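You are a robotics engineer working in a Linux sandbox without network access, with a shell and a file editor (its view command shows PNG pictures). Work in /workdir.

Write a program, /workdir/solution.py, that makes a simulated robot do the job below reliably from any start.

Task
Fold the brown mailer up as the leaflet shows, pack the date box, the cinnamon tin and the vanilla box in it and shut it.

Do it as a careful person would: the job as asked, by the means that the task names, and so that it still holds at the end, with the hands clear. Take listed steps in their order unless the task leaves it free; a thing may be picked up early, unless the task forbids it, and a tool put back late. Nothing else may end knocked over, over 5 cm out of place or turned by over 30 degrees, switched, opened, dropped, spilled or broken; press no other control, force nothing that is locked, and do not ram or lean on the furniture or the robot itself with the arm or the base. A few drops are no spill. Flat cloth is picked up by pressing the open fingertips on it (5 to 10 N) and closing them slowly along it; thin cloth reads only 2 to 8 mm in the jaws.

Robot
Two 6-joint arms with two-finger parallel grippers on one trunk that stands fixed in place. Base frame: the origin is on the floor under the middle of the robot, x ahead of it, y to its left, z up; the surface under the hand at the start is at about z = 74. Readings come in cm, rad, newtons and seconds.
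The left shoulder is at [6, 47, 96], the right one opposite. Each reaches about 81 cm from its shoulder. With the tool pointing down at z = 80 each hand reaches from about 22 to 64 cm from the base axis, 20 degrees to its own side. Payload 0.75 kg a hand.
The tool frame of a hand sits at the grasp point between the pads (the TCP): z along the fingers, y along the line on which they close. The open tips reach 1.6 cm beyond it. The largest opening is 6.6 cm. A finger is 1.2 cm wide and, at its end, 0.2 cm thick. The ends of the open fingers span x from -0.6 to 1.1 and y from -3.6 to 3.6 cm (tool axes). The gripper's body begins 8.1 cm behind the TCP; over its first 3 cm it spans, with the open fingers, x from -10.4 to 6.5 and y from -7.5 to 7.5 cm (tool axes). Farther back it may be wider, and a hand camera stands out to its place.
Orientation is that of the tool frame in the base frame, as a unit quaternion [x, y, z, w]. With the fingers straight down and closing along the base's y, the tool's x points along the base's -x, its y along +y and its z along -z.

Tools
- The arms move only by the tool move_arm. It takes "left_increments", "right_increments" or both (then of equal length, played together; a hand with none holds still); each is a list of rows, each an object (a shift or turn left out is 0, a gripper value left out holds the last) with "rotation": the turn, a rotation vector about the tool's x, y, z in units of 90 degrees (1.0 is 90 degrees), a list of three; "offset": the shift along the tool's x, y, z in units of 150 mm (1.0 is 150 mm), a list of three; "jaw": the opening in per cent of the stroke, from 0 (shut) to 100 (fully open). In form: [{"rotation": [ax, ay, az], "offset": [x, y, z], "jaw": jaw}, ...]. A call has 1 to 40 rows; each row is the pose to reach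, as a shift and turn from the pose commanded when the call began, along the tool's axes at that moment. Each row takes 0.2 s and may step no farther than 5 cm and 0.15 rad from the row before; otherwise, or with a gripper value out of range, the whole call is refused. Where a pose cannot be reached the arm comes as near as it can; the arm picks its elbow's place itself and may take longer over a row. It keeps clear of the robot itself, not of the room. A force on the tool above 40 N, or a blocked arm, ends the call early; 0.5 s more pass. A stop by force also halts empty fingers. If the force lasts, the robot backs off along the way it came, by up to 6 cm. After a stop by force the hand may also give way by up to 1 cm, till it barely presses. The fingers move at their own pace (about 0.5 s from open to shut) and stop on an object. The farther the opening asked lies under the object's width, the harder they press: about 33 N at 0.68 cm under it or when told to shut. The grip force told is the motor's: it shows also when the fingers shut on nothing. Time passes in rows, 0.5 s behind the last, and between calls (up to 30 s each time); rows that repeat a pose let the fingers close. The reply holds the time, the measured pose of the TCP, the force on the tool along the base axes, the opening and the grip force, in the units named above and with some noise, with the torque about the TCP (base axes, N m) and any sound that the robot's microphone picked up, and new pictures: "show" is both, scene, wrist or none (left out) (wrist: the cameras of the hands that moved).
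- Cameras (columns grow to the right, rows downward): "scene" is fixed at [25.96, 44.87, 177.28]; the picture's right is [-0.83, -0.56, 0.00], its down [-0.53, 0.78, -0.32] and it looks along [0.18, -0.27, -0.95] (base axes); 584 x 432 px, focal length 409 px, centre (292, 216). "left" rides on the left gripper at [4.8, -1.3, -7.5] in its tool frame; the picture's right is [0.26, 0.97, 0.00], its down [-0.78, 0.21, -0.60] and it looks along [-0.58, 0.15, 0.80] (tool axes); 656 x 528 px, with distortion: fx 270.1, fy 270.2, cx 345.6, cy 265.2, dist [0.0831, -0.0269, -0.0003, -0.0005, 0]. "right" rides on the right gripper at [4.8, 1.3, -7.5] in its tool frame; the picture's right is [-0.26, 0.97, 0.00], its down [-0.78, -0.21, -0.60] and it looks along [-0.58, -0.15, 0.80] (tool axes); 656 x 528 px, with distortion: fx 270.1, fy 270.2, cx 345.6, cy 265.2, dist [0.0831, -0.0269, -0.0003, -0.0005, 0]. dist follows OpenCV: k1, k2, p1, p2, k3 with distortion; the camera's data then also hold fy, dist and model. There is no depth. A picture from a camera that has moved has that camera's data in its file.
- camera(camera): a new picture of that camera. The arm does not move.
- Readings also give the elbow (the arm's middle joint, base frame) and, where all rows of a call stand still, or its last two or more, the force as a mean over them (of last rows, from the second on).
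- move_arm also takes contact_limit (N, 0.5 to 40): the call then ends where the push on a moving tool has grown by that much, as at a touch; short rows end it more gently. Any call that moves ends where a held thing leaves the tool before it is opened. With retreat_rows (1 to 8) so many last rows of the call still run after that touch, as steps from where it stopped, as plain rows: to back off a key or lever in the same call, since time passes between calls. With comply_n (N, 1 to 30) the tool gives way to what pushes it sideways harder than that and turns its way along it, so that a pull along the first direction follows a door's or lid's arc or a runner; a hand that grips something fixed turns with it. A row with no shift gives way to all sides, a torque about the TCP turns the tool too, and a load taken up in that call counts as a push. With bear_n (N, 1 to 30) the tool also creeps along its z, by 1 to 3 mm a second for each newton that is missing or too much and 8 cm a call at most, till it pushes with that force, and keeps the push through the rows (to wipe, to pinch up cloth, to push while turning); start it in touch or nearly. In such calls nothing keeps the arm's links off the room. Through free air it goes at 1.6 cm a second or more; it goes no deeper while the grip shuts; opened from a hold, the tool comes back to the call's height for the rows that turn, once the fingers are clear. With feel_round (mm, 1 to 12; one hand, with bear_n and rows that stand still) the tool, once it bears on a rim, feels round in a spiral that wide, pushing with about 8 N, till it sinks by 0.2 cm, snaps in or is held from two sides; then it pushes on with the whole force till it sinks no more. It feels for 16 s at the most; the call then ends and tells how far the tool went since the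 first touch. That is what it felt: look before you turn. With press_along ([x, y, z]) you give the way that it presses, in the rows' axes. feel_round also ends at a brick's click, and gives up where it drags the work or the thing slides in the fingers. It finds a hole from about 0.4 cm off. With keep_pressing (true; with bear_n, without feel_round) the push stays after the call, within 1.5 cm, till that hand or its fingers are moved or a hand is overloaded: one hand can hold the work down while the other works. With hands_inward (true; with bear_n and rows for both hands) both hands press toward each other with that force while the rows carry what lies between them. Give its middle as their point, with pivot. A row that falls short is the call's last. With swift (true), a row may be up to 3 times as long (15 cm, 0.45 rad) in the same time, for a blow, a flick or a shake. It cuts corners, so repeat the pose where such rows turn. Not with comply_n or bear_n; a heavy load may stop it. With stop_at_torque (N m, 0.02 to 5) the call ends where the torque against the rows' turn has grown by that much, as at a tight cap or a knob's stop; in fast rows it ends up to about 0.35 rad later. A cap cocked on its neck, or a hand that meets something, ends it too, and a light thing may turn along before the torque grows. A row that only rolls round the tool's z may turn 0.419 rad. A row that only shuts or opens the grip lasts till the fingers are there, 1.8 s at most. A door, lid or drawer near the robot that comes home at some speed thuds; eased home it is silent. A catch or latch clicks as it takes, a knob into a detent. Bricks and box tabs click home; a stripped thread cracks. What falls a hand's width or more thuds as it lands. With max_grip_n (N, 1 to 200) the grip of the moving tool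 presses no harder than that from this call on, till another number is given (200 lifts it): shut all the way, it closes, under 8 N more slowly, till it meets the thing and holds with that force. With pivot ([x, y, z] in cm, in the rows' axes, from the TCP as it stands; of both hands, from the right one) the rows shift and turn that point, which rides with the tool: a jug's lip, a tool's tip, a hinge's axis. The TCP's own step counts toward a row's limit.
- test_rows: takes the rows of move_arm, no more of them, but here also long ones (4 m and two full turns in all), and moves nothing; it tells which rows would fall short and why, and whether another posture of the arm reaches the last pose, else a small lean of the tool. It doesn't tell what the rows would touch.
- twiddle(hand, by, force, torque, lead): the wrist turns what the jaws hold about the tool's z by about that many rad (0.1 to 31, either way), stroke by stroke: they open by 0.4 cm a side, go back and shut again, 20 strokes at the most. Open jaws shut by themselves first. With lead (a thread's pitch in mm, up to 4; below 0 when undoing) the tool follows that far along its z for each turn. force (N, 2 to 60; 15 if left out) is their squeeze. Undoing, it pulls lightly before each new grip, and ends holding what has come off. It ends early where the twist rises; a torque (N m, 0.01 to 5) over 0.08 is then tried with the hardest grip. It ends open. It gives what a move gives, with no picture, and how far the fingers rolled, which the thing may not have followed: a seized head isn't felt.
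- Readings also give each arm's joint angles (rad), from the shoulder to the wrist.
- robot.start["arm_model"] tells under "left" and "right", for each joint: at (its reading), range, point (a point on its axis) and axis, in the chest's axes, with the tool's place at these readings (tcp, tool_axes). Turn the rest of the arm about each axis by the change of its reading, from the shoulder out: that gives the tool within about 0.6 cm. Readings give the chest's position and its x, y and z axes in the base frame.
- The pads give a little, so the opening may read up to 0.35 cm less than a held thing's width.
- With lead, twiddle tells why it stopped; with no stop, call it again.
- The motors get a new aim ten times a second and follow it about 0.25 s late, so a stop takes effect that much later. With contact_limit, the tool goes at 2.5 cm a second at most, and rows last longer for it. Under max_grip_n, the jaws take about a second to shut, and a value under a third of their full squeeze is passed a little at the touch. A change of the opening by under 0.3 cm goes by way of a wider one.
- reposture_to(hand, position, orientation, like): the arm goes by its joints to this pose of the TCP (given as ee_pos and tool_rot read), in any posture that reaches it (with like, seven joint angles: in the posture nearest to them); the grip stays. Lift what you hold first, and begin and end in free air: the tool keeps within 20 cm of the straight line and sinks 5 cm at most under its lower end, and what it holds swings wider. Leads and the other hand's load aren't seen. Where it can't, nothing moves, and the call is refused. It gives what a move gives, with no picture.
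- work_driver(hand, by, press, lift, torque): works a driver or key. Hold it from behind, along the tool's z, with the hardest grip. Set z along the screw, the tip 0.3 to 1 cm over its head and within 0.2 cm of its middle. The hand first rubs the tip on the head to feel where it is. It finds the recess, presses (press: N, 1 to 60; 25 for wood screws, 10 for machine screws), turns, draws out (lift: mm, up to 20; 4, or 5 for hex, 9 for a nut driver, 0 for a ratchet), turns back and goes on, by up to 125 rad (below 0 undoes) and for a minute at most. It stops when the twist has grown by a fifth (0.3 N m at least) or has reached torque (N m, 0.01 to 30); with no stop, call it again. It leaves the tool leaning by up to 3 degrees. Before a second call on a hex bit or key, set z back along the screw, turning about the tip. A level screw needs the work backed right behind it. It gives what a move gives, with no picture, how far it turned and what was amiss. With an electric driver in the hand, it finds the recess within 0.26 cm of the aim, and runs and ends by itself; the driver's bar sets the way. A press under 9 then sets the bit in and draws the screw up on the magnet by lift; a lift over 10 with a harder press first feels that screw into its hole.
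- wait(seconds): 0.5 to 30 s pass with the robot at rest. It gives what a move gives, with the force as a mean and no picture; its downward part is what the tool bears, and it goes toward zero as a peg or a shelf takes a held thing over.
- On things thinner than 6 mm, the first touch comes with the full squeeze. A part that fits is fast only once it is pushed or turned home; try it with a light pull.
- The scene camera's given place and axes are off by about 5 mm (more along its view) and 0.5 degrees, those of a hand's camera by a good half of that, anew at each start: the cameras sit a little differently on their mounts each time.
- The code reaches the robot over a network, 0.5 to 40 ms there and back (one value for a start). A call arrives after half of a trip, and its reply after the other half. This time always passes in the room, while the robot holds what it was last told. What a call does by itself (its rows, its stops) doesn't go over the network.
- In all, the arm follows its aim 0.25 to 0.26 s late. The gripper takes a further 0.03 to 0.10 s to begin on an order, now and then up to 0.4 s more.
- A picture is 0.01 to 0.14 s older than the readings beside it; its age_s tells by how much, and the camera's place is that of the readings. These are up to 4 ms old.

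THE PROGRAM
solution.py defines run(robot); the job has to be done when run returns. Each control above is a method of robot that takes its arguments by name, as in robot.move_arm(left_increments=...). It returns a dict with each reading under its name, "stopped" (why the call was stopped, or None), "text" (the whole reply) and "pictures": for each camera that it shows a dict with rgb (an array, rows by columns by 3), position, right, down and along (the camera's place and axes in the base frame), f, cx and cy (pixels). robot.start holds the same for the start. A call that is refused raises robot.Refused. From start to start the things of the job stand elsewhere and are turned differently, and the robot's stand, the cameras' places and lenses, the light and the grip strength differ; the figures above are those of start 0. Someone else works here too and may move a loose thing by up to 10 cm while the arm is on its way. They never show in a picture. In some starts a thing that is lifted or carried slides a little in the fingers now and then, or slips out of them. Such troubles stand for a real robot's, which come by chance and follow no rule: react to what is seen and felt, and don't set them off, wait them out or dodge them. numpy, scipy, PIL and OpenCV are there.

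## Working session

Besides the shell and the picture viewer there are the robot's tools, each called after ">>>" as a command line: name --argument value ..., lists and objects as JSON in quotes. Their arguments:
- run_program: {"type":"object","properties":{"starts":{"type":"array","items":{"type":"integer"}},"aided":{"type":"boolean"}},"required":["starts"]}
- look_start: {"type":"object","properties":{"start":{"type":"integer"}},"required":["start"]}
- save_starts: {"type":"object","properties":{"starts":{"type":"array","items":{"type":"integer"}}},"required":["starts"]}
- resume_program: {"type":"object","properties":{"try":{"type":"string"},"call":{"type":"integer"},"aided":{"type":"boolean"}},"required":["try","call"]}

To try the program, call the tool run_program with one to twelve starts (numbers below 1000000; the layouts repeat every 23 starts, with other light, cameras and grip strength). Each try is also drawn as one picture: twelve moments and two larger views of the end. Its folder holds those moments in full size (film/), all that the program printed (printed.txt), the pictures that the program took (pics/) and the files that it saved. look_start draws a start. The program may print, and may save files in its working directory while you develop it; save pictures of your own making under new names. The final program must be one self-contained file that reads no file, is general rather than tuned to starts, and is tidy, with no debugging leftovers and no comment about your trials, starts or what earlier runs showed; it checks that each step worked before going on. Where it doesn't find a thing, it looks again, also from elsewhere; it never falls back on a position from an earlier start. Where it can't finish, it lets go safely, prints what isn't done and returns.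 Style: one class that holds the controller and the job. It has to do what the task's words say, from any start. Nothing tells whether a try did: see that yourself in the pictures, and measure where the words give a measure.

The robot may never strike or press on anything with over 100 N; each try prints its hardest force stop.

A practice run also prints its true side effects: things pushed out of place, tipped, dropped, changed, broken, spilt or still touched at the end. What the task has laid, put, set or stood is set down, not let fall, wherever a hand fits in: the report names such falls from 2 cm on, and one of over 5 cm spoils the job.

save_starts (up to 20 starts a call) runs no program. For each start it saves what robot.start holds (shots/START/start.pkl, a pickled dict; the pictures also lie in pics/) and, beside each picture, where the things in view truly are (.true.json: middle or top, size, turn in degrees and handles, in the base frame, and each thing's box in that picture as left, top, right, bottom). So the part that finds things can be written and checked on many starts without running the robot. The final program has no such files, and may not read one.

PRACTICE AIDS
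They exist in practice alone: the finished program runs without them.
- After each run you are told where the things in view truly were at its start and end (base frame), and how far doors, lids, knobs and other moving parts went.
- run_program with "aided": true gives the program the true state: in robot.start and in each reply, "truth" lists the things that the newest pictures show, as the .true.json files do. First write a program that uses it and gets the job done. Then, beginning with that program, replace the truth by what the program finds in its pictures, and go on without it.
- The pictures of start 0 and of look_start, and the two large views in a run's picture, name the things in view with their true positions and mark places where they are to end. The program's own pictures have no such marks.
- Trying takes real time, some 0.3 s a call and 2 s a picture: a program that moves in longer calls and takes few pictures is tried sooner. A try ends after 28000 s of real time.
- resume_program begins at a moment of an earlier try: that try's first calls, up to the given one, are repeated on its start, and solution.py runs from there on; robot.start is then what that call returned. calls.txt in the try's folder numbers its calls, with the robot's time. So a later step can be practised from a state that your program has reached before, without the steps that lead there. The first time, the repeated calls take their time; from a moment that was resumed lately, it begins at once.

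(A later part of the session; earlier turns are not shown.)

```bash
cd /workdir; cat src/p4_track.py
```

```text
    # ------------------------------------------------------------------------------ following the folding

    @staticmethod
    def colours(view):
        """Hue (higher for card than for wood), warmth and brightness of a picture."""
        red, green, blue = np.moveaxis(view["log"], -1, 0)
        return 0.7 * (green - blue) - (red - green), red - blue, green

    def learn_tints(self, view):
        """Notes the colours of the flat blank and of the table around it."""
        points, normals = self.blank_edges()
        card, wood = (np.median([sample(image, project(view, place(self.box, points + out * normals)))
                                 for image in self.colours(view)], axis=1) for out in (-1.2, 1.5))
        self.tints = (*card, max(card[0] - wood[0], 0.04))

    def cues(self, view):
        """Two images of double size: how much each pixel is like card, and like an edge. Both are 0 on the arms."""
        (hue, warmth, light), (card_hue, card_warmth, card_light, contrast) = self.colours(view), self.tints
        grey = (warmth < card_warmth - 0.22) & (light < card_light) | (light < card_light - 1.5)
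        free = 1 - cv2.dilate(grey.astype(np.float32), cv2.getStructuringElement(cv2.MORPH_ELLIPSE, (5, 5)))
        card = np.minimum.reduce([1.2 + 2 * (hue - card_hue) / contrast, 3 - np.abs(warmth - card_warmth - 0.1) / 0.12,
                                  3 - (hue - card_hue) / 0.05])
        shade = np.log(cv2.GaussianBlur(view["rgb"].astype(np.float32).mean(2), (0, 0), 0.5) + 4)
        steepness = np.log(np.hypot(*np.gradient(shade)) + 0.015)
        edge = cv2.GaussianBlur(steepness, (0, 0), 0.8) - cv2.GaussianBlur(steepness, (0, 0), 3.0)
        return [cv2.resize(image * free, None, fx=2, fy=2) for image in (np.clip(card, -1, 1), edge)]

    @staticmethod
    def drawing(view, box, folds):
        """The mailer in a picture of double size, with 1 on its faces and 2 on its edges, and where that part lies."""
        frames = panel_frames(folds)
        shapes = [place(box @ frames[name], corners) for name, corners in PANEL_CORNERS.items()]
        shapes.sort(key=lambda shape: shape[:, 2].min() + shape[:, 2].max())
        pixels = 2 * project(view, np.vstack(shapes)) + 0.5
        size = 2 * np.array(view["rgb"].shape[1::-1])
        low, high = np.clip(pixels.min(0) - 3, 0, size - 1).astype(int), np.clip(pixels.max(0) + 4, 1, size).astype(int)
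        canvas = np.zeros((high - low)[::-1], np.uint8)
        for outline in np.split(np.int32(16 * (pixels - low) + 0.5), np.cumsum([len(shape) for shape in shapes])[:-1]):
            cv2.fillConvexPoly(canvas, outline, 1, shift=4)
            cv2.polylines(canvas, [outline], True, 2, 2, shift=4)
        return canvas, np.s_[low[1]:high[1], low[0]:high[0]]

    def likeness(self, view, cues, box, folds):
        canvas, part = self.drawing(view, box, folds)
        return 0.25 * cues[0][part][canvas > 0].sum() + cues[1][part][canvas == 2].sum()

    def fit_mailer(self, view, creases=(), tilts=(0, 0)):
        """The mailer's state as a view has it. The named creases may stand at any angle, and a loose back wall may
        have given a little. A mailer that no hand holds may have been moved; one that is held may be tilted about
        u and v by some such degrees."""
        cues = self.cues(view)
        names = [name for name in PANELS if name in creases or name == "back" and not (self.lies_flat(name) or self.fixed(name))]
        start = self.box if tilts[0] else on_table(*footing(self.box))
        if not self.held:
            changes = itertools.product(range(-12, 13, 3), range(-12, 13, 3), np.radians(range(-24, 25, 12)))
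            start = max((on_table(*footing(start) + change) for change in changes),
                        key=lambda box: self.likeness(view, (cues[0], cues[1] / 4), box, self.folds))
        usual = np.array([0, 0, 0, 0, 0] + [self.folds[name] for name in names])
        spread = np.array([1, 1, 4, *tilts] + [6 if name in creases else 2 for name in names])

        def state(values):
            box = shift((*values[:2], 0)) @ start @ turn(UP, values[2]) @ nudge(np.r_[0, 0, 0, np.radians(values[3:5]), 0])
            box = shift((TABLE - place(box, PANEL_CORNERS["floor"] * (1, 1, 0))[:, 2].min()) * UP) @ box
            return box, {**self.folds, **dict(zip(names, values[5:]))}

        def corners(values):
            box, frames = state(values)[0], panel_frames(state(values)[1])
            return project(view, np.vstack([place(box @ frames[name], PANEL_CORNERS[name]) for name in PANELS])).ravel()

        def best_of(trials, blur):
            blurred = cues[0], edges[blur]
            return max(trials, key=lambda trial: self.likeness(view, blurred, *state(trial))
                       - 12 * np.log1p(((trial - usual) / (spread + 1e-9)) ** 2).sum())

        rounds = ((5, 6), (3, 3), (1.5, 1.5), (0.7, 0.7), (0.1, 0.3))
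        edges = {blur: cv2.GaussianBlur(cues[1], (0, 0), blur) * (1 + blur / 3) for blur, _ in rounds}
        values, units = usual, np.diag(spread)[spread > 0]
        for blur, step in rounds:
            for name in creases if 0.5 < blur < 5 else ():
                chosen = np.arange(len(usual)) == 5 + names.index(name)
                angles = np.arange(*crease_range(name), 3.0)
                values = best_of([values, *(np.where(chosen, angle, values) for angle in angles)], blur)
            effects = np.array([corners(values + 0.01 * way) - corners(values) for way in units]) / 0.01
            evened = np.linalg.inv(effects @ effects.T + 8 * np.eye(len(units)))
            for mix in np.vstack([np.eye(len(units)), evened / np.diag(evened)[:, None]]):
                stride = min(step / np.abs(mix @ effects).max(), 1) * mix @ units
                values = best_of(values + np.outer((0, 1, -1, 2, -2), stride), blur)
        box, folds = state(values)
        canvas, part = self.drawing(view, box, folds)
        require((cues[0][part][canvas > 0] > 0).mean() > 0.3, "the mailer is not to be seen")
        return dict(folds, box=box)

    def fixed(self, name):
        """Whether locked walls hold a crease."""
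        if name in ("floor", "front", "back"):
            return name == "floor" or len(self.locked) == 2
        return name.split()[0] in self.locked and not name.endswith("wing")

    def observe(self, *creases, tilts=(0, 0)):
        """Looks how the mailer stands. A pinched panel is mostly hidden, but it lies between the pads."""
        self.worked.update(creases)
        self.assume(self.fit_mailer(self.look("scene"), creases, tilts))
        for hand, name in self.held.items():
            if not self.fixed(name):
                *closing, normal = self.panel(name)[:3, :3].T @ self.here(hand)[:3, 1]
                self.folds[name] -= np.degrees(np.arctan(np.dot(closing, PANELS[name][2]) / normal))

    def observe_side(self, side):
        """Looks whether a side that has been rolled stands in the mailer, or how far it has sprung open."""
        view = self.look("scene")
        cues, seen = self.cues(view), self.fit_mailer(view)
        shapes = [*itertools.product(range(39, 64, 3), range(0, 121, 6)), *itertools.product((87, 90, 93), range(132, 187, 6))]
        states = ({**seen, **dict(zip(side_creases(side), (outer, 0.45 * curl, 0.55 * curl)))} for outer, curl in shapes)
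        self.assume(max(states, key=lambda state: self.likeness(view, cues, state["box"], state)))

    def observe_lid(self):
        """Looks how the lid and its flap stand. From behind, a lower lid looks much like a mailer that stands
        farther off, so each distance is tried in turn. The lid's print looks like edges, so in doubt the fit that
        sets out from the expected angles wins."""
        view = self.look("scene")
        cues, seen = self.cues(view), self.fit_mailer(view, ("lid", "flap"))

        def score(state):
            return self.likeness(view, cues, state["box"], state)

        def best_at(state, offset):
            state = dict(state, box=state["box"] @ shift((0, offset, 0)))
            for lid, flap in ((3, -3), (0, 4), (1, -1), (0, 1)):
                state = max((dict(state, lid=np.clip(state["lid"] + k * lid, -4, 92),
                                  flap=np.clip(state["flap"] + k * flap, 0, 115)) for k in range(-7, 8)), key=score)
            return state

        free, expected = (max((best_at(guess, offset) for offset in np.arange(-3, 3.1, 0.2)), key=score)
                          for guess in (seen, dict(seen, lid=self.folds["lid"], flap=self.folds["flap"])))
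        self.assume(expected if score(expected) > 0.96 * score(free) else free)

    # ---------------------------------------------------------------------------------------- the goods

    @staticmethod
    def patches(view, image, height, low=(15, -58), high=(67, 45), cell=0.15):
        """The outlines (x, y) of the patches where an image is positive, laid on a plane at this height."""
        x, y = np.meshgrid(*(np.arange(a, b, cell) for a, b in zip(low, high)))
        mask = np.uint8(sample(image, project(view, np.stack([x, y, np.full_like(x, height)], -1))) > 0)
        mask = cv2.morphologyEx(mask, cv2.MORPH_CLOSE, np.ones((3, 3)))
        mask = cv2.morphologyEx(mask, cv2.MORPH_OPEN, np.ones((2, 2)))
        return [np.float32(outline[:, 0] * cell + low) for outline in cv2.findContours(mask, cv2.RETR_EXTERNAL, cv2.CHAIN_APPROX_NONE)[0]]

    def whiteness(self, view):
        """An image that is positive where a view is white."""
        _, warmth, light = self.colours(view)
        return np.minimum(self.tints[1] - 0.15 - warmth, light - self.tints[2] + 0.15)

    @staticmethod
    def good_colour(view, name):
        """An image that is positive where a view has a good's colour: orange, red or purple."""
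        red, green, blue = np.moveaxis(view["log"], -1, 0)
        redness, yellowness, lit = red - green, green - blue, view["log"].max(2) - np.percentile(red, 95)
        return np.minimum.reduce({
            "date box": [redness - 0.28 - np.maximum(np.abs(redness - yellowness) - 0.15, 0), lit + 0.9],
            "cinnamon tin": [redness - 0.1 - 1.5 * np.abs(yellowness - 0.03), lit + 1.6],
            "vanilla box": [redness + 0.05, -yellowness - 0.1, lit + 2.0]}[name])

    def find_good(self, view, name, foot):
        """The pose of a good that stands at this height and is wholly in view, or None."""
        colour, (length, width, height) = self.good_colour(view, name), GOODS[name]
        for least in (0, 0.05, 0.1, 0.16):
            for outline in sorted(self.patches(view, colour - least, foot + height / 2), key=cv2.contourArea)[:-9:-1]:
                middle, sides, angle = cv2.minAreaRect(outline)
                if (-0.8 < max(sides) - length < 2 and -0.6 < min(sides) - width < 2
                        and cv2.contourArea(cv2.convexHull(outline)) > 0.85 * np.prod(sides)):
                    return shift((foot - TABLE) * UP) @ on_table(*middle, np.radians(angle + 90 * (sides[1] > sides[0])))
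        return None

    def fit_good(self, name, frame, spread):
        """Refines a good's pose, by about these shifts and turns, in a picture from the right hand.
        Returns it, or None if the good isn't there."""
        view = self.look("right")
        mask = np.uint8(self.good_colour(view, name) > 0.12)
        outlines = cv2.findContours(cv2.morphologyEx(mask, cv2.MORPH_OPEN, np.ones((3, 3))), cv2.RETR_EXTERNAL, cv2.CHAIN_APPROX_SIMPLE)[0]
        cue = np.where(view["rgb"].max(2) < 45, 0, -1).astype(np.float32)
        for outline in outlines:
            if cv2.contourArea(outline) > 150:
                cv2.fillConvexPoly(cue, cv2.convexHull(outline), 1)

        def covered(trial):
            outline = cv2.convexHull(np.int32(project(view, place(trial, good_points(name))) / 2))
            return cue[::2, ::2][cv2.fillConvexPoly(np.zeros_like(mask[::2, ::2]), outline, 1) > 0]

        ways = np.diag(spread)[np.array(spread) > 0]
        ways = [*ways, *(a + sign * b for a, b in itertools.combinations(ways, 2) for sign in (1, -1))]
        for step, way in itertools.product((1, 0.5, 0.5, 0.25, 0.12), ways):
            frame = max((frame @ nudge(k * step * way) for k in (0, 1, -1)), key=lambda trial: covered(trial).sum())
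        seen = covered(frame)
        return frame if (seen > 0).sum() > max(3 * (seen < 0).sum(), 200) else None

    def find_goods(self):
        """Finds the white board and the goods that are still to be packed, on it or beside it."""
        view = self.look("scene")
        patches = self.patches(view, self.whiteness(view), TABLE + BOARD)
        require(patches, "the goods' board is not to be seen")
        board = cv2.boxPoints(cv2.minAreaRect(max(patches, key=cv2.contourArea)))
        self.goods = {}
        for name, foot in itertools.product(GOODS, (TABLE + BOARD, TABLE)):
            spot = None if name in self.packed or name in self.goods else self.find_good(view, name, foot)
            if spot is not None and (cv2.pointPolygonTest(board, tuple(spot[:2, 3]), False) > 0) == (foot > TABLE):
                self.goods[name] = spot
        rim = np.vstack([np.c_[board, np.zeros(4)], along_edges([*board, board[0]], 2)[0]])
        points = [np.linspace(rim, rim.mean(0), 6).reshape(-1, 3) + (TABLE + BOARD) * UP, rim + (TABLE + 0.15) * UP]
        points += [place(spot, good_points(name)) for name, spot in self.goods.items()]
        self.clutter = np.vstack([balls(np.vstack(points)), self.fixtures])

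    def find_fixtures(self, view):
        """Finds the white things that stand beyond the blank and to its left, such as a basket and the leaflet."""
        outlines = self.patches(view, self.whiteness(view), TABLE + BASKET, (44, 20), (76, 68), 0.3)
        rims = [outline[::7] for outline in outlines if cv2.arcLength(outline, True) > 25]
        self.fixtures = np.array([(*spot, TABLE + BASKET - depth, 2.0) for rim in rims for spot in rim
                                  for depth in (0, 3, 6)]).reshape(-1, 4)
```

```bash
cd /workdir; cat src/p7_job.py | sed -n 1,330p
```

```text
    # --------------------------------------------------------------------------- taking hold, letting go

    def begin(self, hand, plans, margin=0.8, things=None):
        """Goes to the start of the first plan that the arm can follow, and returns its further steps."""
        for plan in self.vetted(hand, plans, things, margin):
            self.move(hand, jaw=plan["steps"][0][1])
            self.travel(hand, plan["chain"][0])
            self.confirm()
            return plan["steps"][1:]
        raise RuntimeError(f"the {hand} hand cannot get to its work")

    def confirm(self):
        """Makes sure that a mailer which no hand holds still stands where it was seen."""
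        if not self.held:
            seen = self.fit_mailer(self.look("scene"))["box"]
            require(apart(seen, self.box) < 1.1, "the mailer has been moved")

    def grip(self, hand, name):
        """Checks that a panel is between the shut fingers."""
        self.held[hand] = name
        require(self.reply[f"{hand}_width"] > 0.08, f"the {name} is not in the {hand} hand")

    def pinch(self, hand, name, plans, margin=0.8, things=None):
        """Pinches a panel by the first plan that the arm can follow, and returns the plan's further steps."""
        steps = self.begin(hand, plans, margin, things)
        self.follow(hand, steps[:2], step=1.5)
        self.follow(hand, steps[2:3], hold=4)
        self.grip(hand, name)
        return steps[3:]

    def withdraw(self, hand):
        """Draws the fingers straight back, or up where the arm cannot go so far."""
        for back, rise in ((7, 0), (6, 2), (5, 0), (4, 4), (2, 6), (0, 6)):
            goal = shift(rise * UP) @ self.aimed(hand) @ shift((0, 0, -back))
            if self.leeway(self.track(hand, self.aim[hand], [goal], 1.5)[1:]) > -0.03:
                self.move(hand, goal, step=1.5)
                return

    def let_go(self, hand, opening=4):
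        """Opens a pinch, draws the fingers off and takes the hand aside."""
        self.move(hand)
        self.move(hand, jaw=opening, hold=1)
        self.held.pop(hand, None)
        self.withdraw(hand)
        self.park(hand)

    def sites(self, station, folds, usable):
        """Places at a station or beside it where the mailer has room and is usable, the nearest first. Those where
        it may also slip a little come before the others."""
        def fits(spot, room):
            with self.imagining(dict(folds, box=on_table(*spot[:2], np.radians(spot[2])))):
                return self.card_gap({}) > room and usable()

        for (room, slips), aside in itertools.product(((2.0, SLIPS), (1.3, SLIPS[:1])), ASIDE):
            x, y, heading = spot = np.add(station, aside)
            if all(fits(spot + slip, room) for slip in slips):
                yield on_table(x, y, np.radians(heading))

    def routes(self, station, folds={}, usable=lambda: True):
        """Clear ways for the mailer to slide to a station while creases go to these angles."""
        start, least = footing(self.box), min(self.card_gap({}) - 0.2, 1.0)
        for site in itertools.islice(self.sites(station, folds, usable), 12):
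            way = footing(site) - start
            way[2] = (way[2] + np.pi) % (2 * np.pi) - np.pi
            for spin, bow in itertools.product((way[2], way[2] - np.sign(way[2]) * 2 * np.pi), BOWS):
                parts = np.linspace(0, 1, int(max(np.linalg.norm(way[:2]) / 3, abs(spin) / 0.15, 7 * bool(folds))) + 2)[1:]
                states = [{"box": on_table(*start + part * np.r_[way[:2], spin] + abs(np.sin(np.pi * part)) ** 0.6 * np.r_[bow, 0]),
                           **{name: np.interp(part, (0, 1), (self.folds[name], angle)) for name, angle in folds.items()}}
                          for part in parts]
                if abs(spin) < 4 and all(self.card_gap(state) > least for state in states):
                    yield states

    def carry(self, hand, station, **terms):
        """Slides the mailer to a station by the panel that a hand holds."""
        name = self.held[hand]
        plans = ({"steps": self.holding_steps(hand, name, states), "from": self.aim[hand], "avoid": [],
                  "touch": [name, "floor", "lid", "flap"]} for states in self.routes(station, **terms))
        plan = next(self.vetted(hand, plans, margin=0.3), None)
        require(plan, "the mailer has no clear way")
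        self.follow(hand, plan["steps"], step=1.5, hold=1)
        self.grip(hand, name)
        self.stands[station] = self.box

    def stands_at(self, station, within=2.0):
        return station in self.stands and apart(self.box, self.stands[station]) < within

    def fetch(self, station, plan_work):
        """Drags the mailer toward a station until there is a plan for some work on it, and returns that plan."""
        for _ in range(4):
            work = plan_work()
            if work:
                return work
            routes = itertools.islice(self.routes(station, usable=plan_work), 3)
            plan = next(self.vetted("left", (plan for states in routes for plan in self.drag_plans(states))), None)
            require(plan, "the mailer cannot be dragged")
            self.touch_down("left", plan, 10)
            down = self.push["left"]
            self.follow("left", [(frame, jaw, dict(state, push=down)) for frame, jaw, state in plan["steps"][3:]], step=0.8, hold=2)
            self.lift_off("left")
            self.park("left")
            self.observe()
        raise RuntimeError("the mailer is out of reach")

    def hold_front(self, hand):
        """Pinches the front wall and holds it upright, with the mailer pressed on the table."""
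        spots, headings = ([(-4, -11), (0, -11)], (60, 50, 70)) if hand == "right" else ([(0, -11), (3, -11)], (90, 110, 70))
        if hand not in self.held:
            self.pinch(hand, "front", self.pinch_plans("front", spots, headings))
        self.follow(hand, self.holding_steps(hand, "front", [{"front": 90.5, "push": -13 * UP}]), step=0.5, hold=1)
        self.observe()

    def hold_wall(self):
        """Has the left hand take the finished left wall. If it cannot, the right hand first turns the mailer."""
        def reachable():
            return self.feasible("left", self.wall_plans("left"), 0)

        if not reachable():
            self.hold_front("right")
            self.carry("right", FIRST_SIDE, usable=reachable)
            self.hold_front("right")
        self.pinch("left", "left outer", self.wall_plans("left"), -0.5)

    def bring_to(self, station, within=2.0):
        """Has the left hand take a mailer with a finished side to a station, unless it stands there."""
        if not self.stands_at(station, within):
            if "right" in self.locked:
                self.hold_front("left")
            else:
                self.hold_wall()
            if "right" in self.held:
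                self.let_go("right")
            self.carry("left", station)
            self.let_go("left")
            self.observe(*(name for name in ("front", "back", "right front ear", "right back ear") if not self.fixed(name)))

    # ------------------------------------------------------------------------- the back and front walls

    def creasing_states(self):
        """The states through which the back wall is raised and creased, if the mailer has a clear way."""
        with self.imagining({EAR: 45}):
            route = next(self.routes(CREASING, {"back": 90, EAR: 0}), None)
        return route and route + [dict(route[-1], **self.creased(angle)) for angle in (120, 150, CREASE)]

    def plan_lifting(self):
        """Plans for holding the blank down and for ploughing its ear up, if all that follows is within reach."""
        states = self.creasing_states()
        scooping = states and self.scoop_plan(states)
        return scooping and (self.plan_ear(scooping) if self.lies_flat("back") else (None, None))

    def scoop_ear(self):
        """Gets the left back ear off the table and between the left fingers."""
        holding, plough = self.fetch(LIFTING if self.lies_flat("back") else ROCKING, self.plan_lifting)
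        if holding:
            self.touch_down("right", holding, 26)
            self.held["right"] = "floor"
            self.observe()
            for _ in range(3):
                if self.folds[EAR] < RAISED_EAR:
                    self.folds[EAR] = max(self.folds[EAR], self.plough("left", plough, 18))
                    self.note("left", "ploughed %.0f" % self.folds[EAR])
            self.observe()
        steps = self.begin("left", self.ear_plans(self.creasing_states() or ()), 0.5, self.clutter)
        self.follow("left", steps[:1], step=1.5)
        self.follow("left", steps[1:4], step=0.8)
        self.follow("left", steps[4:], step=0.7, hold=2)
        if holding:
            self.lift_off("right")
            del self.held["right"]
            self.park("right")
        if self.reply["left_width"] < 0.08:
            self.folds[EAR] = 0
        self.grip("left", EAR)

    def ear_pinch(self, spot, headings):
        """A plan for pinching the left ear of a back wall that stands."""
        return self.feasible("left", self.pinch_plans(EAR, [spot], headings, rolls=[-90]), 0.3)

    def crease_back(self):
        """Folds the back wall nearly on to the floor, so that it springs back to upright."""
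        if self.folds["back"] > LEANING:
            return
        if self.folds["back"] < 55:
            self.scoop_ear()
        else:
            self.pinch("left", EAR, [self.fetch(ROCKING, lambda: self.ear_pinch((-12.1, 11.1), (-33, -40)))], 0.3)
        self.carry("left", CREASING, folds={"back": 90, EAR: min(self.folds[EAR] + 12, 0)})
        self.observe("back", tilts=HANGING)
        flat = on_table(*footing(self.box))
        states = [dict(self.creased(angle), box=flat) for angle in (*range(90, 151, 10), 158, 164, 170, CREASE)]
        for state in states:
            force = np.interp(state["back"], (90, CREASE), (5, 15))
            state["push"] = force * (self.panel("back", state)[:3, 2] if state["back"] > 125 else -UP)
            state[EAR] = np.interp(state["back"], (100, 150), (self.folds[EAR], -55))
        steps = self.holding_steps("left", EAR, states)
        self.follow("left", steps[:1], step=0.8)
        ramp = self.begin("right", self.ramp_plans())
        self.move("right", ramp[0][0], step=1.5, hold=1)
        self.follow("left", steps[1:8], step=0.8)
        for step in steps[8:]:
            if self.felt("left")[2] < 27:
                self.follow("left", [step], step=0.8, hold=1)
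        self.bear("left", 33)
        self.note("left", "creased %.0f" % self.folds["back"])
        self.robot.wait(seconds=14)
        self.follow("left", [(frame, jaw, dict(state, push=-3 * UP)) for frame, jaw, state in steps[7::-1]], step=1, hold=1)
        self.withdraw("right")
        self.park("right")
        self.grip("left", EAR)
        self.folds["right back ear"] = -40
        self.observe("back", tilts=HANGING)
        self.carry("left", ROCKING, folds={EAR: -7}, usable=self.plan_rocking)
        self.let_go("left")
        self.folds[EAR] = -14
        self.observe("back", EAR, "right back ear", "left wing")
        require(self.folds["back"] > LEANING, "the back wall is not up")

    def plan_rocking(self):
        """A plan for pinching the ear clear of the wing, if the right hand could get at the front wall once the
        mailer is rocked back by it. The mailer swings round a little as it rises."""
        swung = self.box @ turn(UP, 7, (-12, 6.15, 0))
        with self.imagining({"box": rocked(swung, 44), "back": 74, "right back ear": -15}):
            fit = self.card_gap({}) > 0 and self.feasible("right", self.front_plans(), 0.6)
        return fit and self.ear_pinch((-12.2, 10.3), (-25, -20, -30))

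    def rock_back(self):
        """Takes the mailer by its ear, in a grip that keeps clear of the wing, and rocks it back so that its front
        rises. The ear is turned in first, or it would catch behind the side flap."""
        if self.folds["back"] < 60:
            self.crease_back()
        self.pinch("left", EAR, [self.fetch(ROCKING, self.plan_rocking)], 0.3)
        planned = self.box
        self.follow("left", self.holding_steps("left", EAR, [{EAR: 9}]), step=0.5, hold=1)
        self.observe(tilts=HANGING)
        flat = on_table(*footing(self.box))
        states = [{"box": rocked(flat, angle), EAR: np.interp(angle, (0, 55), (9, 33))}
                  for angle in np.linspace(0, self.folds["back"] - 26, 7)[1:]]
        self.follow("left", self.holding_steps("left", EAR, states), step=1.5, hold=1)
        self.assume({"box": rocked(flat, 49), "back": 75, "right back ear": -15})
        self.observe("back", tilts=ROCKED)
        require(self.box[2, 1] < -0.45, "the mailer's front does not rise")
        if not self.feasible("right", self.front_plans(), 0.4):
            self.swing_back(planned)

    def swing_back(self, planned):
        """Slides a rocked mailer that has swung round toward its planned place, till the right hand can get at it."""
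        goal = planned @ np.linalg.inv(self.settled()) @ self.box
        states = [{"box": box} for box in between(self.box, goal, 0.8, 0.05)]
        for count, state in enumerate(states, 1):
            with self.imagining(state):
                if self.feasible("right", self.front_plans(), 0.8):
                    break
        plan = {"steps": self.holding_steps("left", EAR, states[:count + 1]), "from": self.aim["left"], "avoid": [],
                "touch": [EAR]}
        require(self.feasible("left", [plan], 0), "the mailer has swung out of reach")
        self.follow("left", plan["steps"], step=1, hold=1)
        self.observe("back", tilts=ROCKED)

    def settled(self):
        """Where a mailer that is rocked back would come to lie."""
        return on_table(*place(self.box, (0, 6.15, 0))[:2], footing(self.box)[2]) @ shift((0, -6.15, 0))

    def settling(self, front):
        """The states through which a mailer that is rocked back comes to lie flat, with its front wall at an angle."""
        flat = self.settled()
        boxes = between(self.box, flat, 99, max(np.arccos(min(self.box[2, 2], 1)), 0.01) / 5.99) + [flat] * 5
        return [{"front": angle, "box": box} for angle, box in zip(np.linspace(self.folds["front"], front, 7)[1:], boxes)]

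    def front_plans(self):
        """Ways to pinch the front wall by its right end, and to stand it up on a mailer that lies flat."""
        return self.pinch_plans("front", [(8.2, -10.9)], (135, 125, 145), self.settling(91), STROKE)

    def raise_front(self):
        """Has the right hand stand the front wall up and hold it."""
        if self.folds["front"] < 30 or abs(self.folds[EAR]) < 30 and not self.feasible("right", self.front_plans(), 0.4):
            self.rock_back()
        else:
            self.fetch(ROCKING, lambda: self.feasible("right", self.front_plans(), 0.4))
        steps = self.pinch("right", "front", self.front_plans(), 0.4, self.clutter)
        if "left" in self.held:
            self.let_go("left")
            self.folds[EAR] = 5
        self.follow("right", steps, step=1.5, hold=1)
        self.observe("back", EAR, "right back ear")

    # ------------------------------------------------------------------------------------ the side walls

    def fold_ear(self, side, wall):
        """Creases an ear so far that it springs back to a right angle."""
        ear = f"{side} {wall} ear"
        steps = self.begin("left", self.ear_push_plans(side, wall), -0.4)
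        self.follow("left", steps, step=1.2, hold=1)
        self.robot.wait(seconds=12)
        self.follow("left", [(frame, jaw, {ear: state[ear]}) for frame, jaw, state in steps[-2:3:-1]], step=1.5)
        self.withdraw("left")
        self.park("left")
        self.folds[ear] = 90
        self.observe("back", ear, f"{side} wing")
        require(self.folds[ear] > 75, f"the {ear} is not in")

    def raise_flap(self, side):
        """Has the right hand lift the mailer, slips a left finger under a side's flap and creases it upward."""
        outer, resting, holding = f"{side} outer", dict(self.folds, box=self.box), self.aimed("right")
        self.move("right", shift(3.5 * UP) @ holding, step=1, hold=1)
        self.assume({"box": rocked(self.box, 11), "front": self.folds["front"] - 8})
        self.observe(tilts=ROCKED)
        steps = self.begin("left", self.flap_plans(side), 0)
        self.follow("left", steps[:1], step=1.5)
        self.follow("left", steps[1:4], step=0.8, hold=1)
        self.move("right", holding, push=-15 * UP, step=1, hold=1)
        self.assume(resting)
        steps = next(self.vetted("left", self.flap_plans(side), margin=-1))["steps"]
        self.follow("left", steps[5:], step=1, hold=1)
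        self.robot.wait(seconds=6)
        self.follow("left", steps[-2:5:-1], step=1.5)
        self.withdraw("left")
        self.park("left")
        self.folds[outer] = 42
        self.observe(outer, "back")
        require(self.folds[outer] > 25, f"the {side} flap is not raised")

    def heard(self, sound):
        return sum(line.count(sound) for line in self.reply["text"].splitlines() if line.startswith("heard"))

    def roll_side(self, side):
        """Rolls a side's inner wall over the ears and works its tabs into their slots."""
        creases = side_creases(side)
        if self.folds[creases[0]] < 80:
            steps = self.begin("left", self.roll_plans(side), -0.5)
            self.follow("left", steps[:6], step=1.2)
```

```bash
cd /workdir; cat src/p7_job.py | sed -n 331,640p
```

```text
            self.follow("left", steps[6:13], step=0.8, hold=1)
        else:
            self.follow("left", self.begin("left", self.wall_plans(side), -0.5)[:1])
        straddling = functools.partial(self.straddling, side, self.aimed("left"))
        self.drive({"left": [(straddling(3.4, 3), np.zeros(3), 3), (straddling(3.5, 2), np.zeros(3), 2)]}, 0.45)
        clicks = self.heard("click")
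        self.move("left", straddling(3.6, 1.5), jaw=0, step=0.4, hold=3)
        for lean, jaw in ((4, 0), (-6, 0), (-12, 0), (-17, 0), (-12, 2.2), (-2, 1.7), (-2, 0), (-14, 0)):
            clicks += self.heard("click")
            if clicks < 2:
                self.move("left", straddling(3.6, 0.9, lean), jaw=jaw, step=0.4, hold=2)
            else:
                break
        self.move("left", straddling(3.6, 0.8), jaw=0, step=0.4, hold=1)
        self.note("left", f"rolled: clicks {clicks}")
        self.assume(dict(zip(creases, (90, 80, 100))))
        self.let_go("left")
        self.robot.wait(seconds=6)
        self.observe_side(side)
        require(self.folds[creases[1]] + self.folds[creases[2]] > 165, f"the {side} wall is not locked")
        self.assume({**dict(zip(creases, (90, 80, 100))), f"{side} front ear": 90, f"{side} back ear": 90})
        self.locked.append(side)
        self.assume({wall: 90 for wall in ("front", "back") if self.fixed(wall)})

    def right_back(self):
        """Pushes the back wall up till its ear lies low enough for the inner wall to come down over it. It is left
        a little short of upright, or the wing would be in the rising side's way."""
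        for frame, *_ in self.begin("left", self.righting_plans(), -0.4):
            if self.folds["back"] < UPRIGHT - 0.7:
                self.move("left", frame, step=0.8, hold=1)
                self.observe("back")
        self.withdraw("left")
        self.park("left")
        self.observe("back")
        require(self.folds["back"] > UPRIGHT - 4, "the back wall is not upright")

    def can_lock(self, side):
        """Whether the left hand can get at all that is left to do on a side, where the mailer stands."""
        with self.imagining({}):
            for wall in ("back", "front"):
                ear = f"{side} {wall} ear"
                if self.folds[ear] < 75 and not self.feasible("left", self.ear_push_plans(side, wall), 0):
                    return False
                self.assume({ear: 90})
            if self.folds[f"{side} outer"] < 25:
                with self.imagining({"box": rocked(self.box, 11), "front": 82}):
                    if not self.feasible("left", self.flap_plans(side), 0.3):
                        return False
                self.assume({f"{side} outer": 42})
            return (self.feasible("left", self.roll_plans(side), -0.5)
                    and (side == "right" or self.feasible("left", self.righting_plans(), 0)))

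    def lock_side(self, side):
        """Makes a side wall, while the right hand holds the front wall upright."""
        if side == "right":
            self.bring_to(SECOND_SIDE)
        elif "right" not in self.held:
            self.raise_front()
        self.hold_front("right")
        station = FIRST_SIDE if side == "left" else SECOND_SIDE
        if not (self.stands_at(station) and self.can_lock(side)):
            self.carry("right", station, usable=lambda: self.can_lock(side))
            self.hold_front("right")
        for wall in ("back", "front"):
            if self.folds[f"{side} {wall} ear"] < 75:
                self.fold_ear(side, wall)
        if self.folds[f"{side} outer"] < 25:
            self.raise_flap(side)
        if side == "left" and self.folds["back"] < UPRIGHT - 2:
            self.right_back()
        self.roll_side(side)

    # -------------------------------------------------------------------------------------- the wings

    def fold_wing(self, side):
        """Creases a wing so far that it springs back to a right angle, while the other hand holds the mailer."""
        hand, wing, inward, toward = OTHER[side], f"{side} wing", 90 + 90 * SIDE[side], -SIDE[side]
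        self.bring_to(SECOND_SIDE)
        self.hold_front(side)
        self.observe(wing)
        states = [{wing: angle, "lid": lid} for angle, lid in zip(np.linspace(self.folds[wing], 148, 9),
                                                                 (0, 10, 14, 14, 14, 12, 8, 4, 0))]
        facings = [((inward - 10 * toward, 65, roll), (inward + 30 * toward, 65, roll)) for roll in (0, 180, 90, -90)]
        steps = self.begin(hand, self.push_plans(wing, (14.3 * SIDE[side], 20.7), states, facings, 3.0), 0.5)
        self.follow(hand, steps, step=1.2, hold=1)
        self.robot.wait(seconds=12)
        self.follow(hand, [(frame, jaw, {wing: state[wing]}) for frame, jaw, state in steps[-2:3:-1]], step=1.5)
        self.withdraw(hand)
        self.park(hand)
        self.assume({wing: 90, "lid": 0})
        self.observe(wing)
        require(self.folds[wing] > 78, f"the {wing} is not folded in")
        if side == "right":
            self.let_go(side)
            self.observe()

    # ------------------------------------------------------------------------------------------ packing

    def take(self, name):
        """Takes a good from where it lies, and lifts it."""
        self.find_goods()
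        require(name in self.goods, f"the {name} is not to be seen")
        spot, others = self.goods[name], self.arm_points("left", self.aim["left"], STROKE)
        plan = next(self.vetted("right", self.taking_plans(name), np.vstack(others), 0.1), None)
        require(plan, f"the {name} is out of reach")
        self.move("right", jaw=plan["steps"][0][1])
        self.travel("right", plan["chain"][0])
        seen = self.fit_good(name, spot, (0.6, 0.6, 0, 0, 0, 0.08))
        require(seen is not None, f"the {name} has been moved")
        error = seen @ np.linalg.inv(spot)
        self.note("right", f"take {name} seen {(np.linalg.inv(spot) @ seen)[:2, 3]}")
        require(np.abs(place(error, place(spot, good_points(name))) - place(spot, good_points(name))).max() < 1.5, f"the {name} has been moved")
        high, low, taking = (error @ frame for frame in plan["path"])
        self.move("right", low)
        self.move("right", taking, step=0.8, hold=1)
        self.move("right", jaw=0, hold=4)
        self.load = {"name": name, "in hand": plan["in hand"], "from": plan["chain"][0], "back": taking}
        self.note("right", "gripped")
        require(abs(self.reply["right_width"] - GOODS[name][1] + 0.1) < 0.4, f"the {name} is not in the hand")
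        self.move("right", low, high, step=1.8, hold=1)

    def put_back(self):
        """Sets the good that the right hand holds down where it was taken."""
        if self.reply["right_width"] > 1:
            if self.here("right")[2, 3] > self.load["back"][2, 3] + 1 or np.linalg.norm((self.here("right") - self.load["back"])[:2, 3]) > 2:
                self.move("right", shift(max(TABLE + 13 - self.here("right")[2, 3], 0) * UP) @ self.aimed("right"), step=1.5)
                self.travel("right", self.load["from"])
            self.move("right", shift(0.2 * UP) @ self.load["back"], step=1.2, hold=1)
            self.move("right", jaw=STROKE, hold=2)
        self.load = None

    def pack(self, name):
        """Takes a good and sets it down in the mailer."""
        self.bring_to(PACKING)
        self.take(name)
        steps = self.begin_setting(name)
        self.move("right", steps[1][0], step=1.8, hold=1)
        seen = self.fit_good(name, self.here("right") @ self.load["in hand"], (0.6, 0.1, 0.2, 0, 0.08, 0.02))
        require(seen is not None and self.reply["right_width"] > 1, f"the {name} has left the hand")
        slid = (np.linalg.inv(self.here("right") @ self.load["in hand"]) @ seen)[0, 3]
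        self.note("right", f"slid {slid:.2f}")
        if abs(slid) > 0.3:
            self.load["in hand"] = self.load["in hand"] @ shift((slid, 0, 0))
            steps = self.begin_setting(name, self.aim["right"])
        self.move("right", steps[1][0], steps[2][0], step=1.2, hold=1)
        self.move("right", steps[3][0], step=0.4, hold=1)
        self.note("right", "down")
        spot = self.here("right") @ self.load["in hand"]
        require(spot[2, 3] < (steps[3][0] @ self.load["in hand"])[2, 3] + 1.2, f"the {name} does not go in")
        self.move("right", jaw=steps[3][1], hold=2)
        self.load = None
        self.follow("right", steps[2:0:-1], step=1.5, hold=1)
        self.check_packed(name, spot)
        self.follow("right", steps[:1])
        self.park("right")
        self.observe()

    def begin_setting(self, name, start=None):
        plans = self.setting_plans(name, self.load["in hand"])
        if start is None:
            plan = next(self.vetted("right", plans, margin=0.1), None)
            require(plan, f"the {name} cannot be set down")
            self.travel("right", plan["chain"][0])
        else:
            plan = next(self.vetted("right", (dict(plan, steps=plan["steps"], **{"from": self.track("right", start, [plan["steps"][0][0]])[-1]}) for plan in plans), margin=-0.2), None)
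            require(plan, f"the {name} has slid too far")
        return plan["steps"]

    def check_packed(self, name, spot):
        """Looks from above whether a good lies in the mailer, about where it was let go."""
        level = shift((CARD + sum(GOODS[other][2] for other in self.packed)) * UP) @ on_table(*footing(spot))
        seen = self.fit_good(name, level, (1, 1, 0, 0, 0, 0.15))
        require(seen is not None, f"the {name} is not in the mailer")
        self.note("right", f"packed at {footing(np.linalg.inv(self.box) @ seen)}")
        self.packed.append(name)

    # ------------------------------------------------------------------------------------------ the lid

    def crease_flap(self):
        """Bends the tuck flap over, so far that it springs back half of the way and stays springy."""
        states = [{"flap": angle, "lid": 0.1 * angle} for angle in np.linspace(self.folds["flap"], 86, 11)[1:]]
        steps = self.pinch("left", "flap", self.pinch_plans("flap", [(-6.4, 29.8)], (-35, -25, -15), states, 4.0), 0.2)
        self.follow("left", steps, step=1.2, hold=1)
        self.robot.wait(seconds=10)
        self.follow("left", steps[-2:4:-1], step=1.5)
        self.let_go("left", 3)
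        self.assume({"flap": 48, "lid": 0})
        self.observe_lid()
        require(self.folds["flap"] > 30, "the tuck flap is not creased")

    def tuck_flap(self):
        """The right hand guides the flap in behind the front wall while the left one pushes the lid down.
        Returns the left hand's further steps."""
        if self.folds["flap"] < 35 and self.folds["lid"] < 20:
            self.crease_flap()
        states = self.closing_states()
        lid = self.begin("left", self.lid_plans(states[4:]), 0.3)
        self.follow("left", [lid[0], (*lid[1][:2], states[0])], step=0.8)
        flap = self.begin("right", self.tuck_plans(states[:14]), 0.1)
        self.follow("right", flap[:2], step=1.0, hold=1)
        self.follow("right", flap[2:6], step=0.8, hold=1)
        self.follow_all({"left": lid[2:11], "right": flap[6:]}, step=0.6, hold=1)
        self.note("left", "tucked")
        self.note("right", "tucked")
        require(np.linalg.norm(self.felt("left")) < 16, "the tuck flap has met the front wall")
        self.withdraw("right")
        with self.imagining({}):
            self.observe_lid()
            require(self.folds["lid"] + self.folds["flap"] > 145, "the tuck flap has sprung out before the front wall")
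        return lid[11:]

    def square_front(self):
        """Pushes the front wall, which the flap has pressed outward, upright again while the lid is held down."""
        with self.imagining({}), contextlib.suppress(RuntimeError):
            self.follow("right", self.begin("right", self.squaring_plans(), 0.3), step=0.8, hold=1)
        self.robot.wait(seconds=6)
        self.withdraw("right")

    def shut_lid(self):
        """Tucks the flap in, unless it is in, and presses the lid home."""
        if self.folds["lid"] < 12:
            self.bring_to(PACKING, 4)
        if self.folds["lid"] > 68 and self.folds["flap"] > 85:
            steps = self.begin("left", self.lid_plans([{"lid": angle} for angle in (self.folds["lid"], 90)]), 0.3)
        else:
            steps = self.tuck_flap()
        self.follow("left", steps, step=0.6, hold=1)
        self.move("left", push=-10 * UP, hold=2)
        self.held["left"] = "lid"
        self.square_front()
        del self.held["left"]
        self.move("left")
        self.withdraw("left")
        for hand in HANDS:
            self.park(hand)
        self.observe_lid()
        require(self.folds["lid"] > 85, "the lid is not shut")

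    # ------------------------------------------------------------------------------------------ the job

    def stages(self):
        """The parts of the job in their order, each with what it is to bring about."""
        return [("the blank found", self.calibrate), ("the back wall up", self.crease_back),
                *((f"the {side} wall locked", functools.partial(self.lock_side, side)) for side in HANDS),
                *((f"the {side} wing folded", functools.partial(self.fold_wing, side)) for side in HANDS[::-1]),
                *((f"the {name} packed", functools.partial(self.pack, name)) for name in GOODS),
                ("the lid shut", self.shut_lid)]

    def release(self, keep_front=False):
        """Sets down what is carried and takes the hands aside; the right one may keep its hold on the front wall."""
        self.held = {hand: name for hand, name in self.held.items() if 0.08 < self.reply[f"{hand}_width"] < 1.5}
        if self.load:
            self.put_back()
        for hand in HANDS if "right" in self.held else HANDS[::-1]:
            if list(self.held) == [hand] and self.box[2, 2] < 0.995:
                states = self.settling(91 if self.held[hand] == "front" else self.folds["front"])
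                with contextlib.suppress(RuntimeError):
                    self.follow(hand, self.holding_steps(hand, self.held[hand], states), step=1.5, hold=1)
            if not (keep_front and hand == "right" and self.held.get(hand) == "front"):
                self.held.pop(hand, None)
                width = self.reply[f"{hand}_width"]
                with contextlib.suppress(RuntimeError):
                    self.move(hand, jaw=np.clip(width + 1.5, 3, STROKE) if width > 0.08 else 0, hold=1)
                    self.withdraw(hand)
                self.park(hand)

    def recover(self):
        """Gets ready for another attempt, and looks how things stand. Flat creases are hard to measure, so they count
        as unchanged unless they have clearly moved."""
        self.release(keep_front=True)
        if len(self.clutter):
            flat = {name: angle for name, angle in self.folds.items() if abs(angle) < 12}
            rolled = [side for side in HANDS if f"{side} top" in self.worked and side not in self.locked]
            for side in rolled:
                self.observe_side(side)
            known = [f"{side} {name}" for side in rolled for name in SIDE_PANELS if name != "wing"]
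            self.observe(*(name for name in PANELS if name in self.worked and name not in known and not self.fixed(name)))
            self.assume({name: angle for name, angle in flat.items() if abs(self.folds[name]) < 20})
            if "flap" in self.worked:
                self.observe_lid()
            if not self.held:
                self.find_goods()

    @staticmethod
    def report(goal, trouble):
        print(f"Trouble in getting {goal}: {trouble}")

    def achieve(self, goal, stage):
        """Works at a stage until it has come off, and tells whether it has."""
        for attempt in range(ATTEMPTS):
            try:
                if attempt:
                    self.recover()
                stage()
                return True
            except (RuntimeError, self.robot.Refused) as trouble:
                self.report(goal, trouble)
        return False

    def job(self):
        stages = self.stages()
        while stages and self.achieve(*stages[0]):
            del stages[0]
        if stages:
            with contextlib.suppress(RuntimeError, self.robot.Refused):
                self.release()
            print("Not done:", ", ".join(goal for goal, _ in stages))
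        else:
            print("The mailer is folded, packed and shut.")
```

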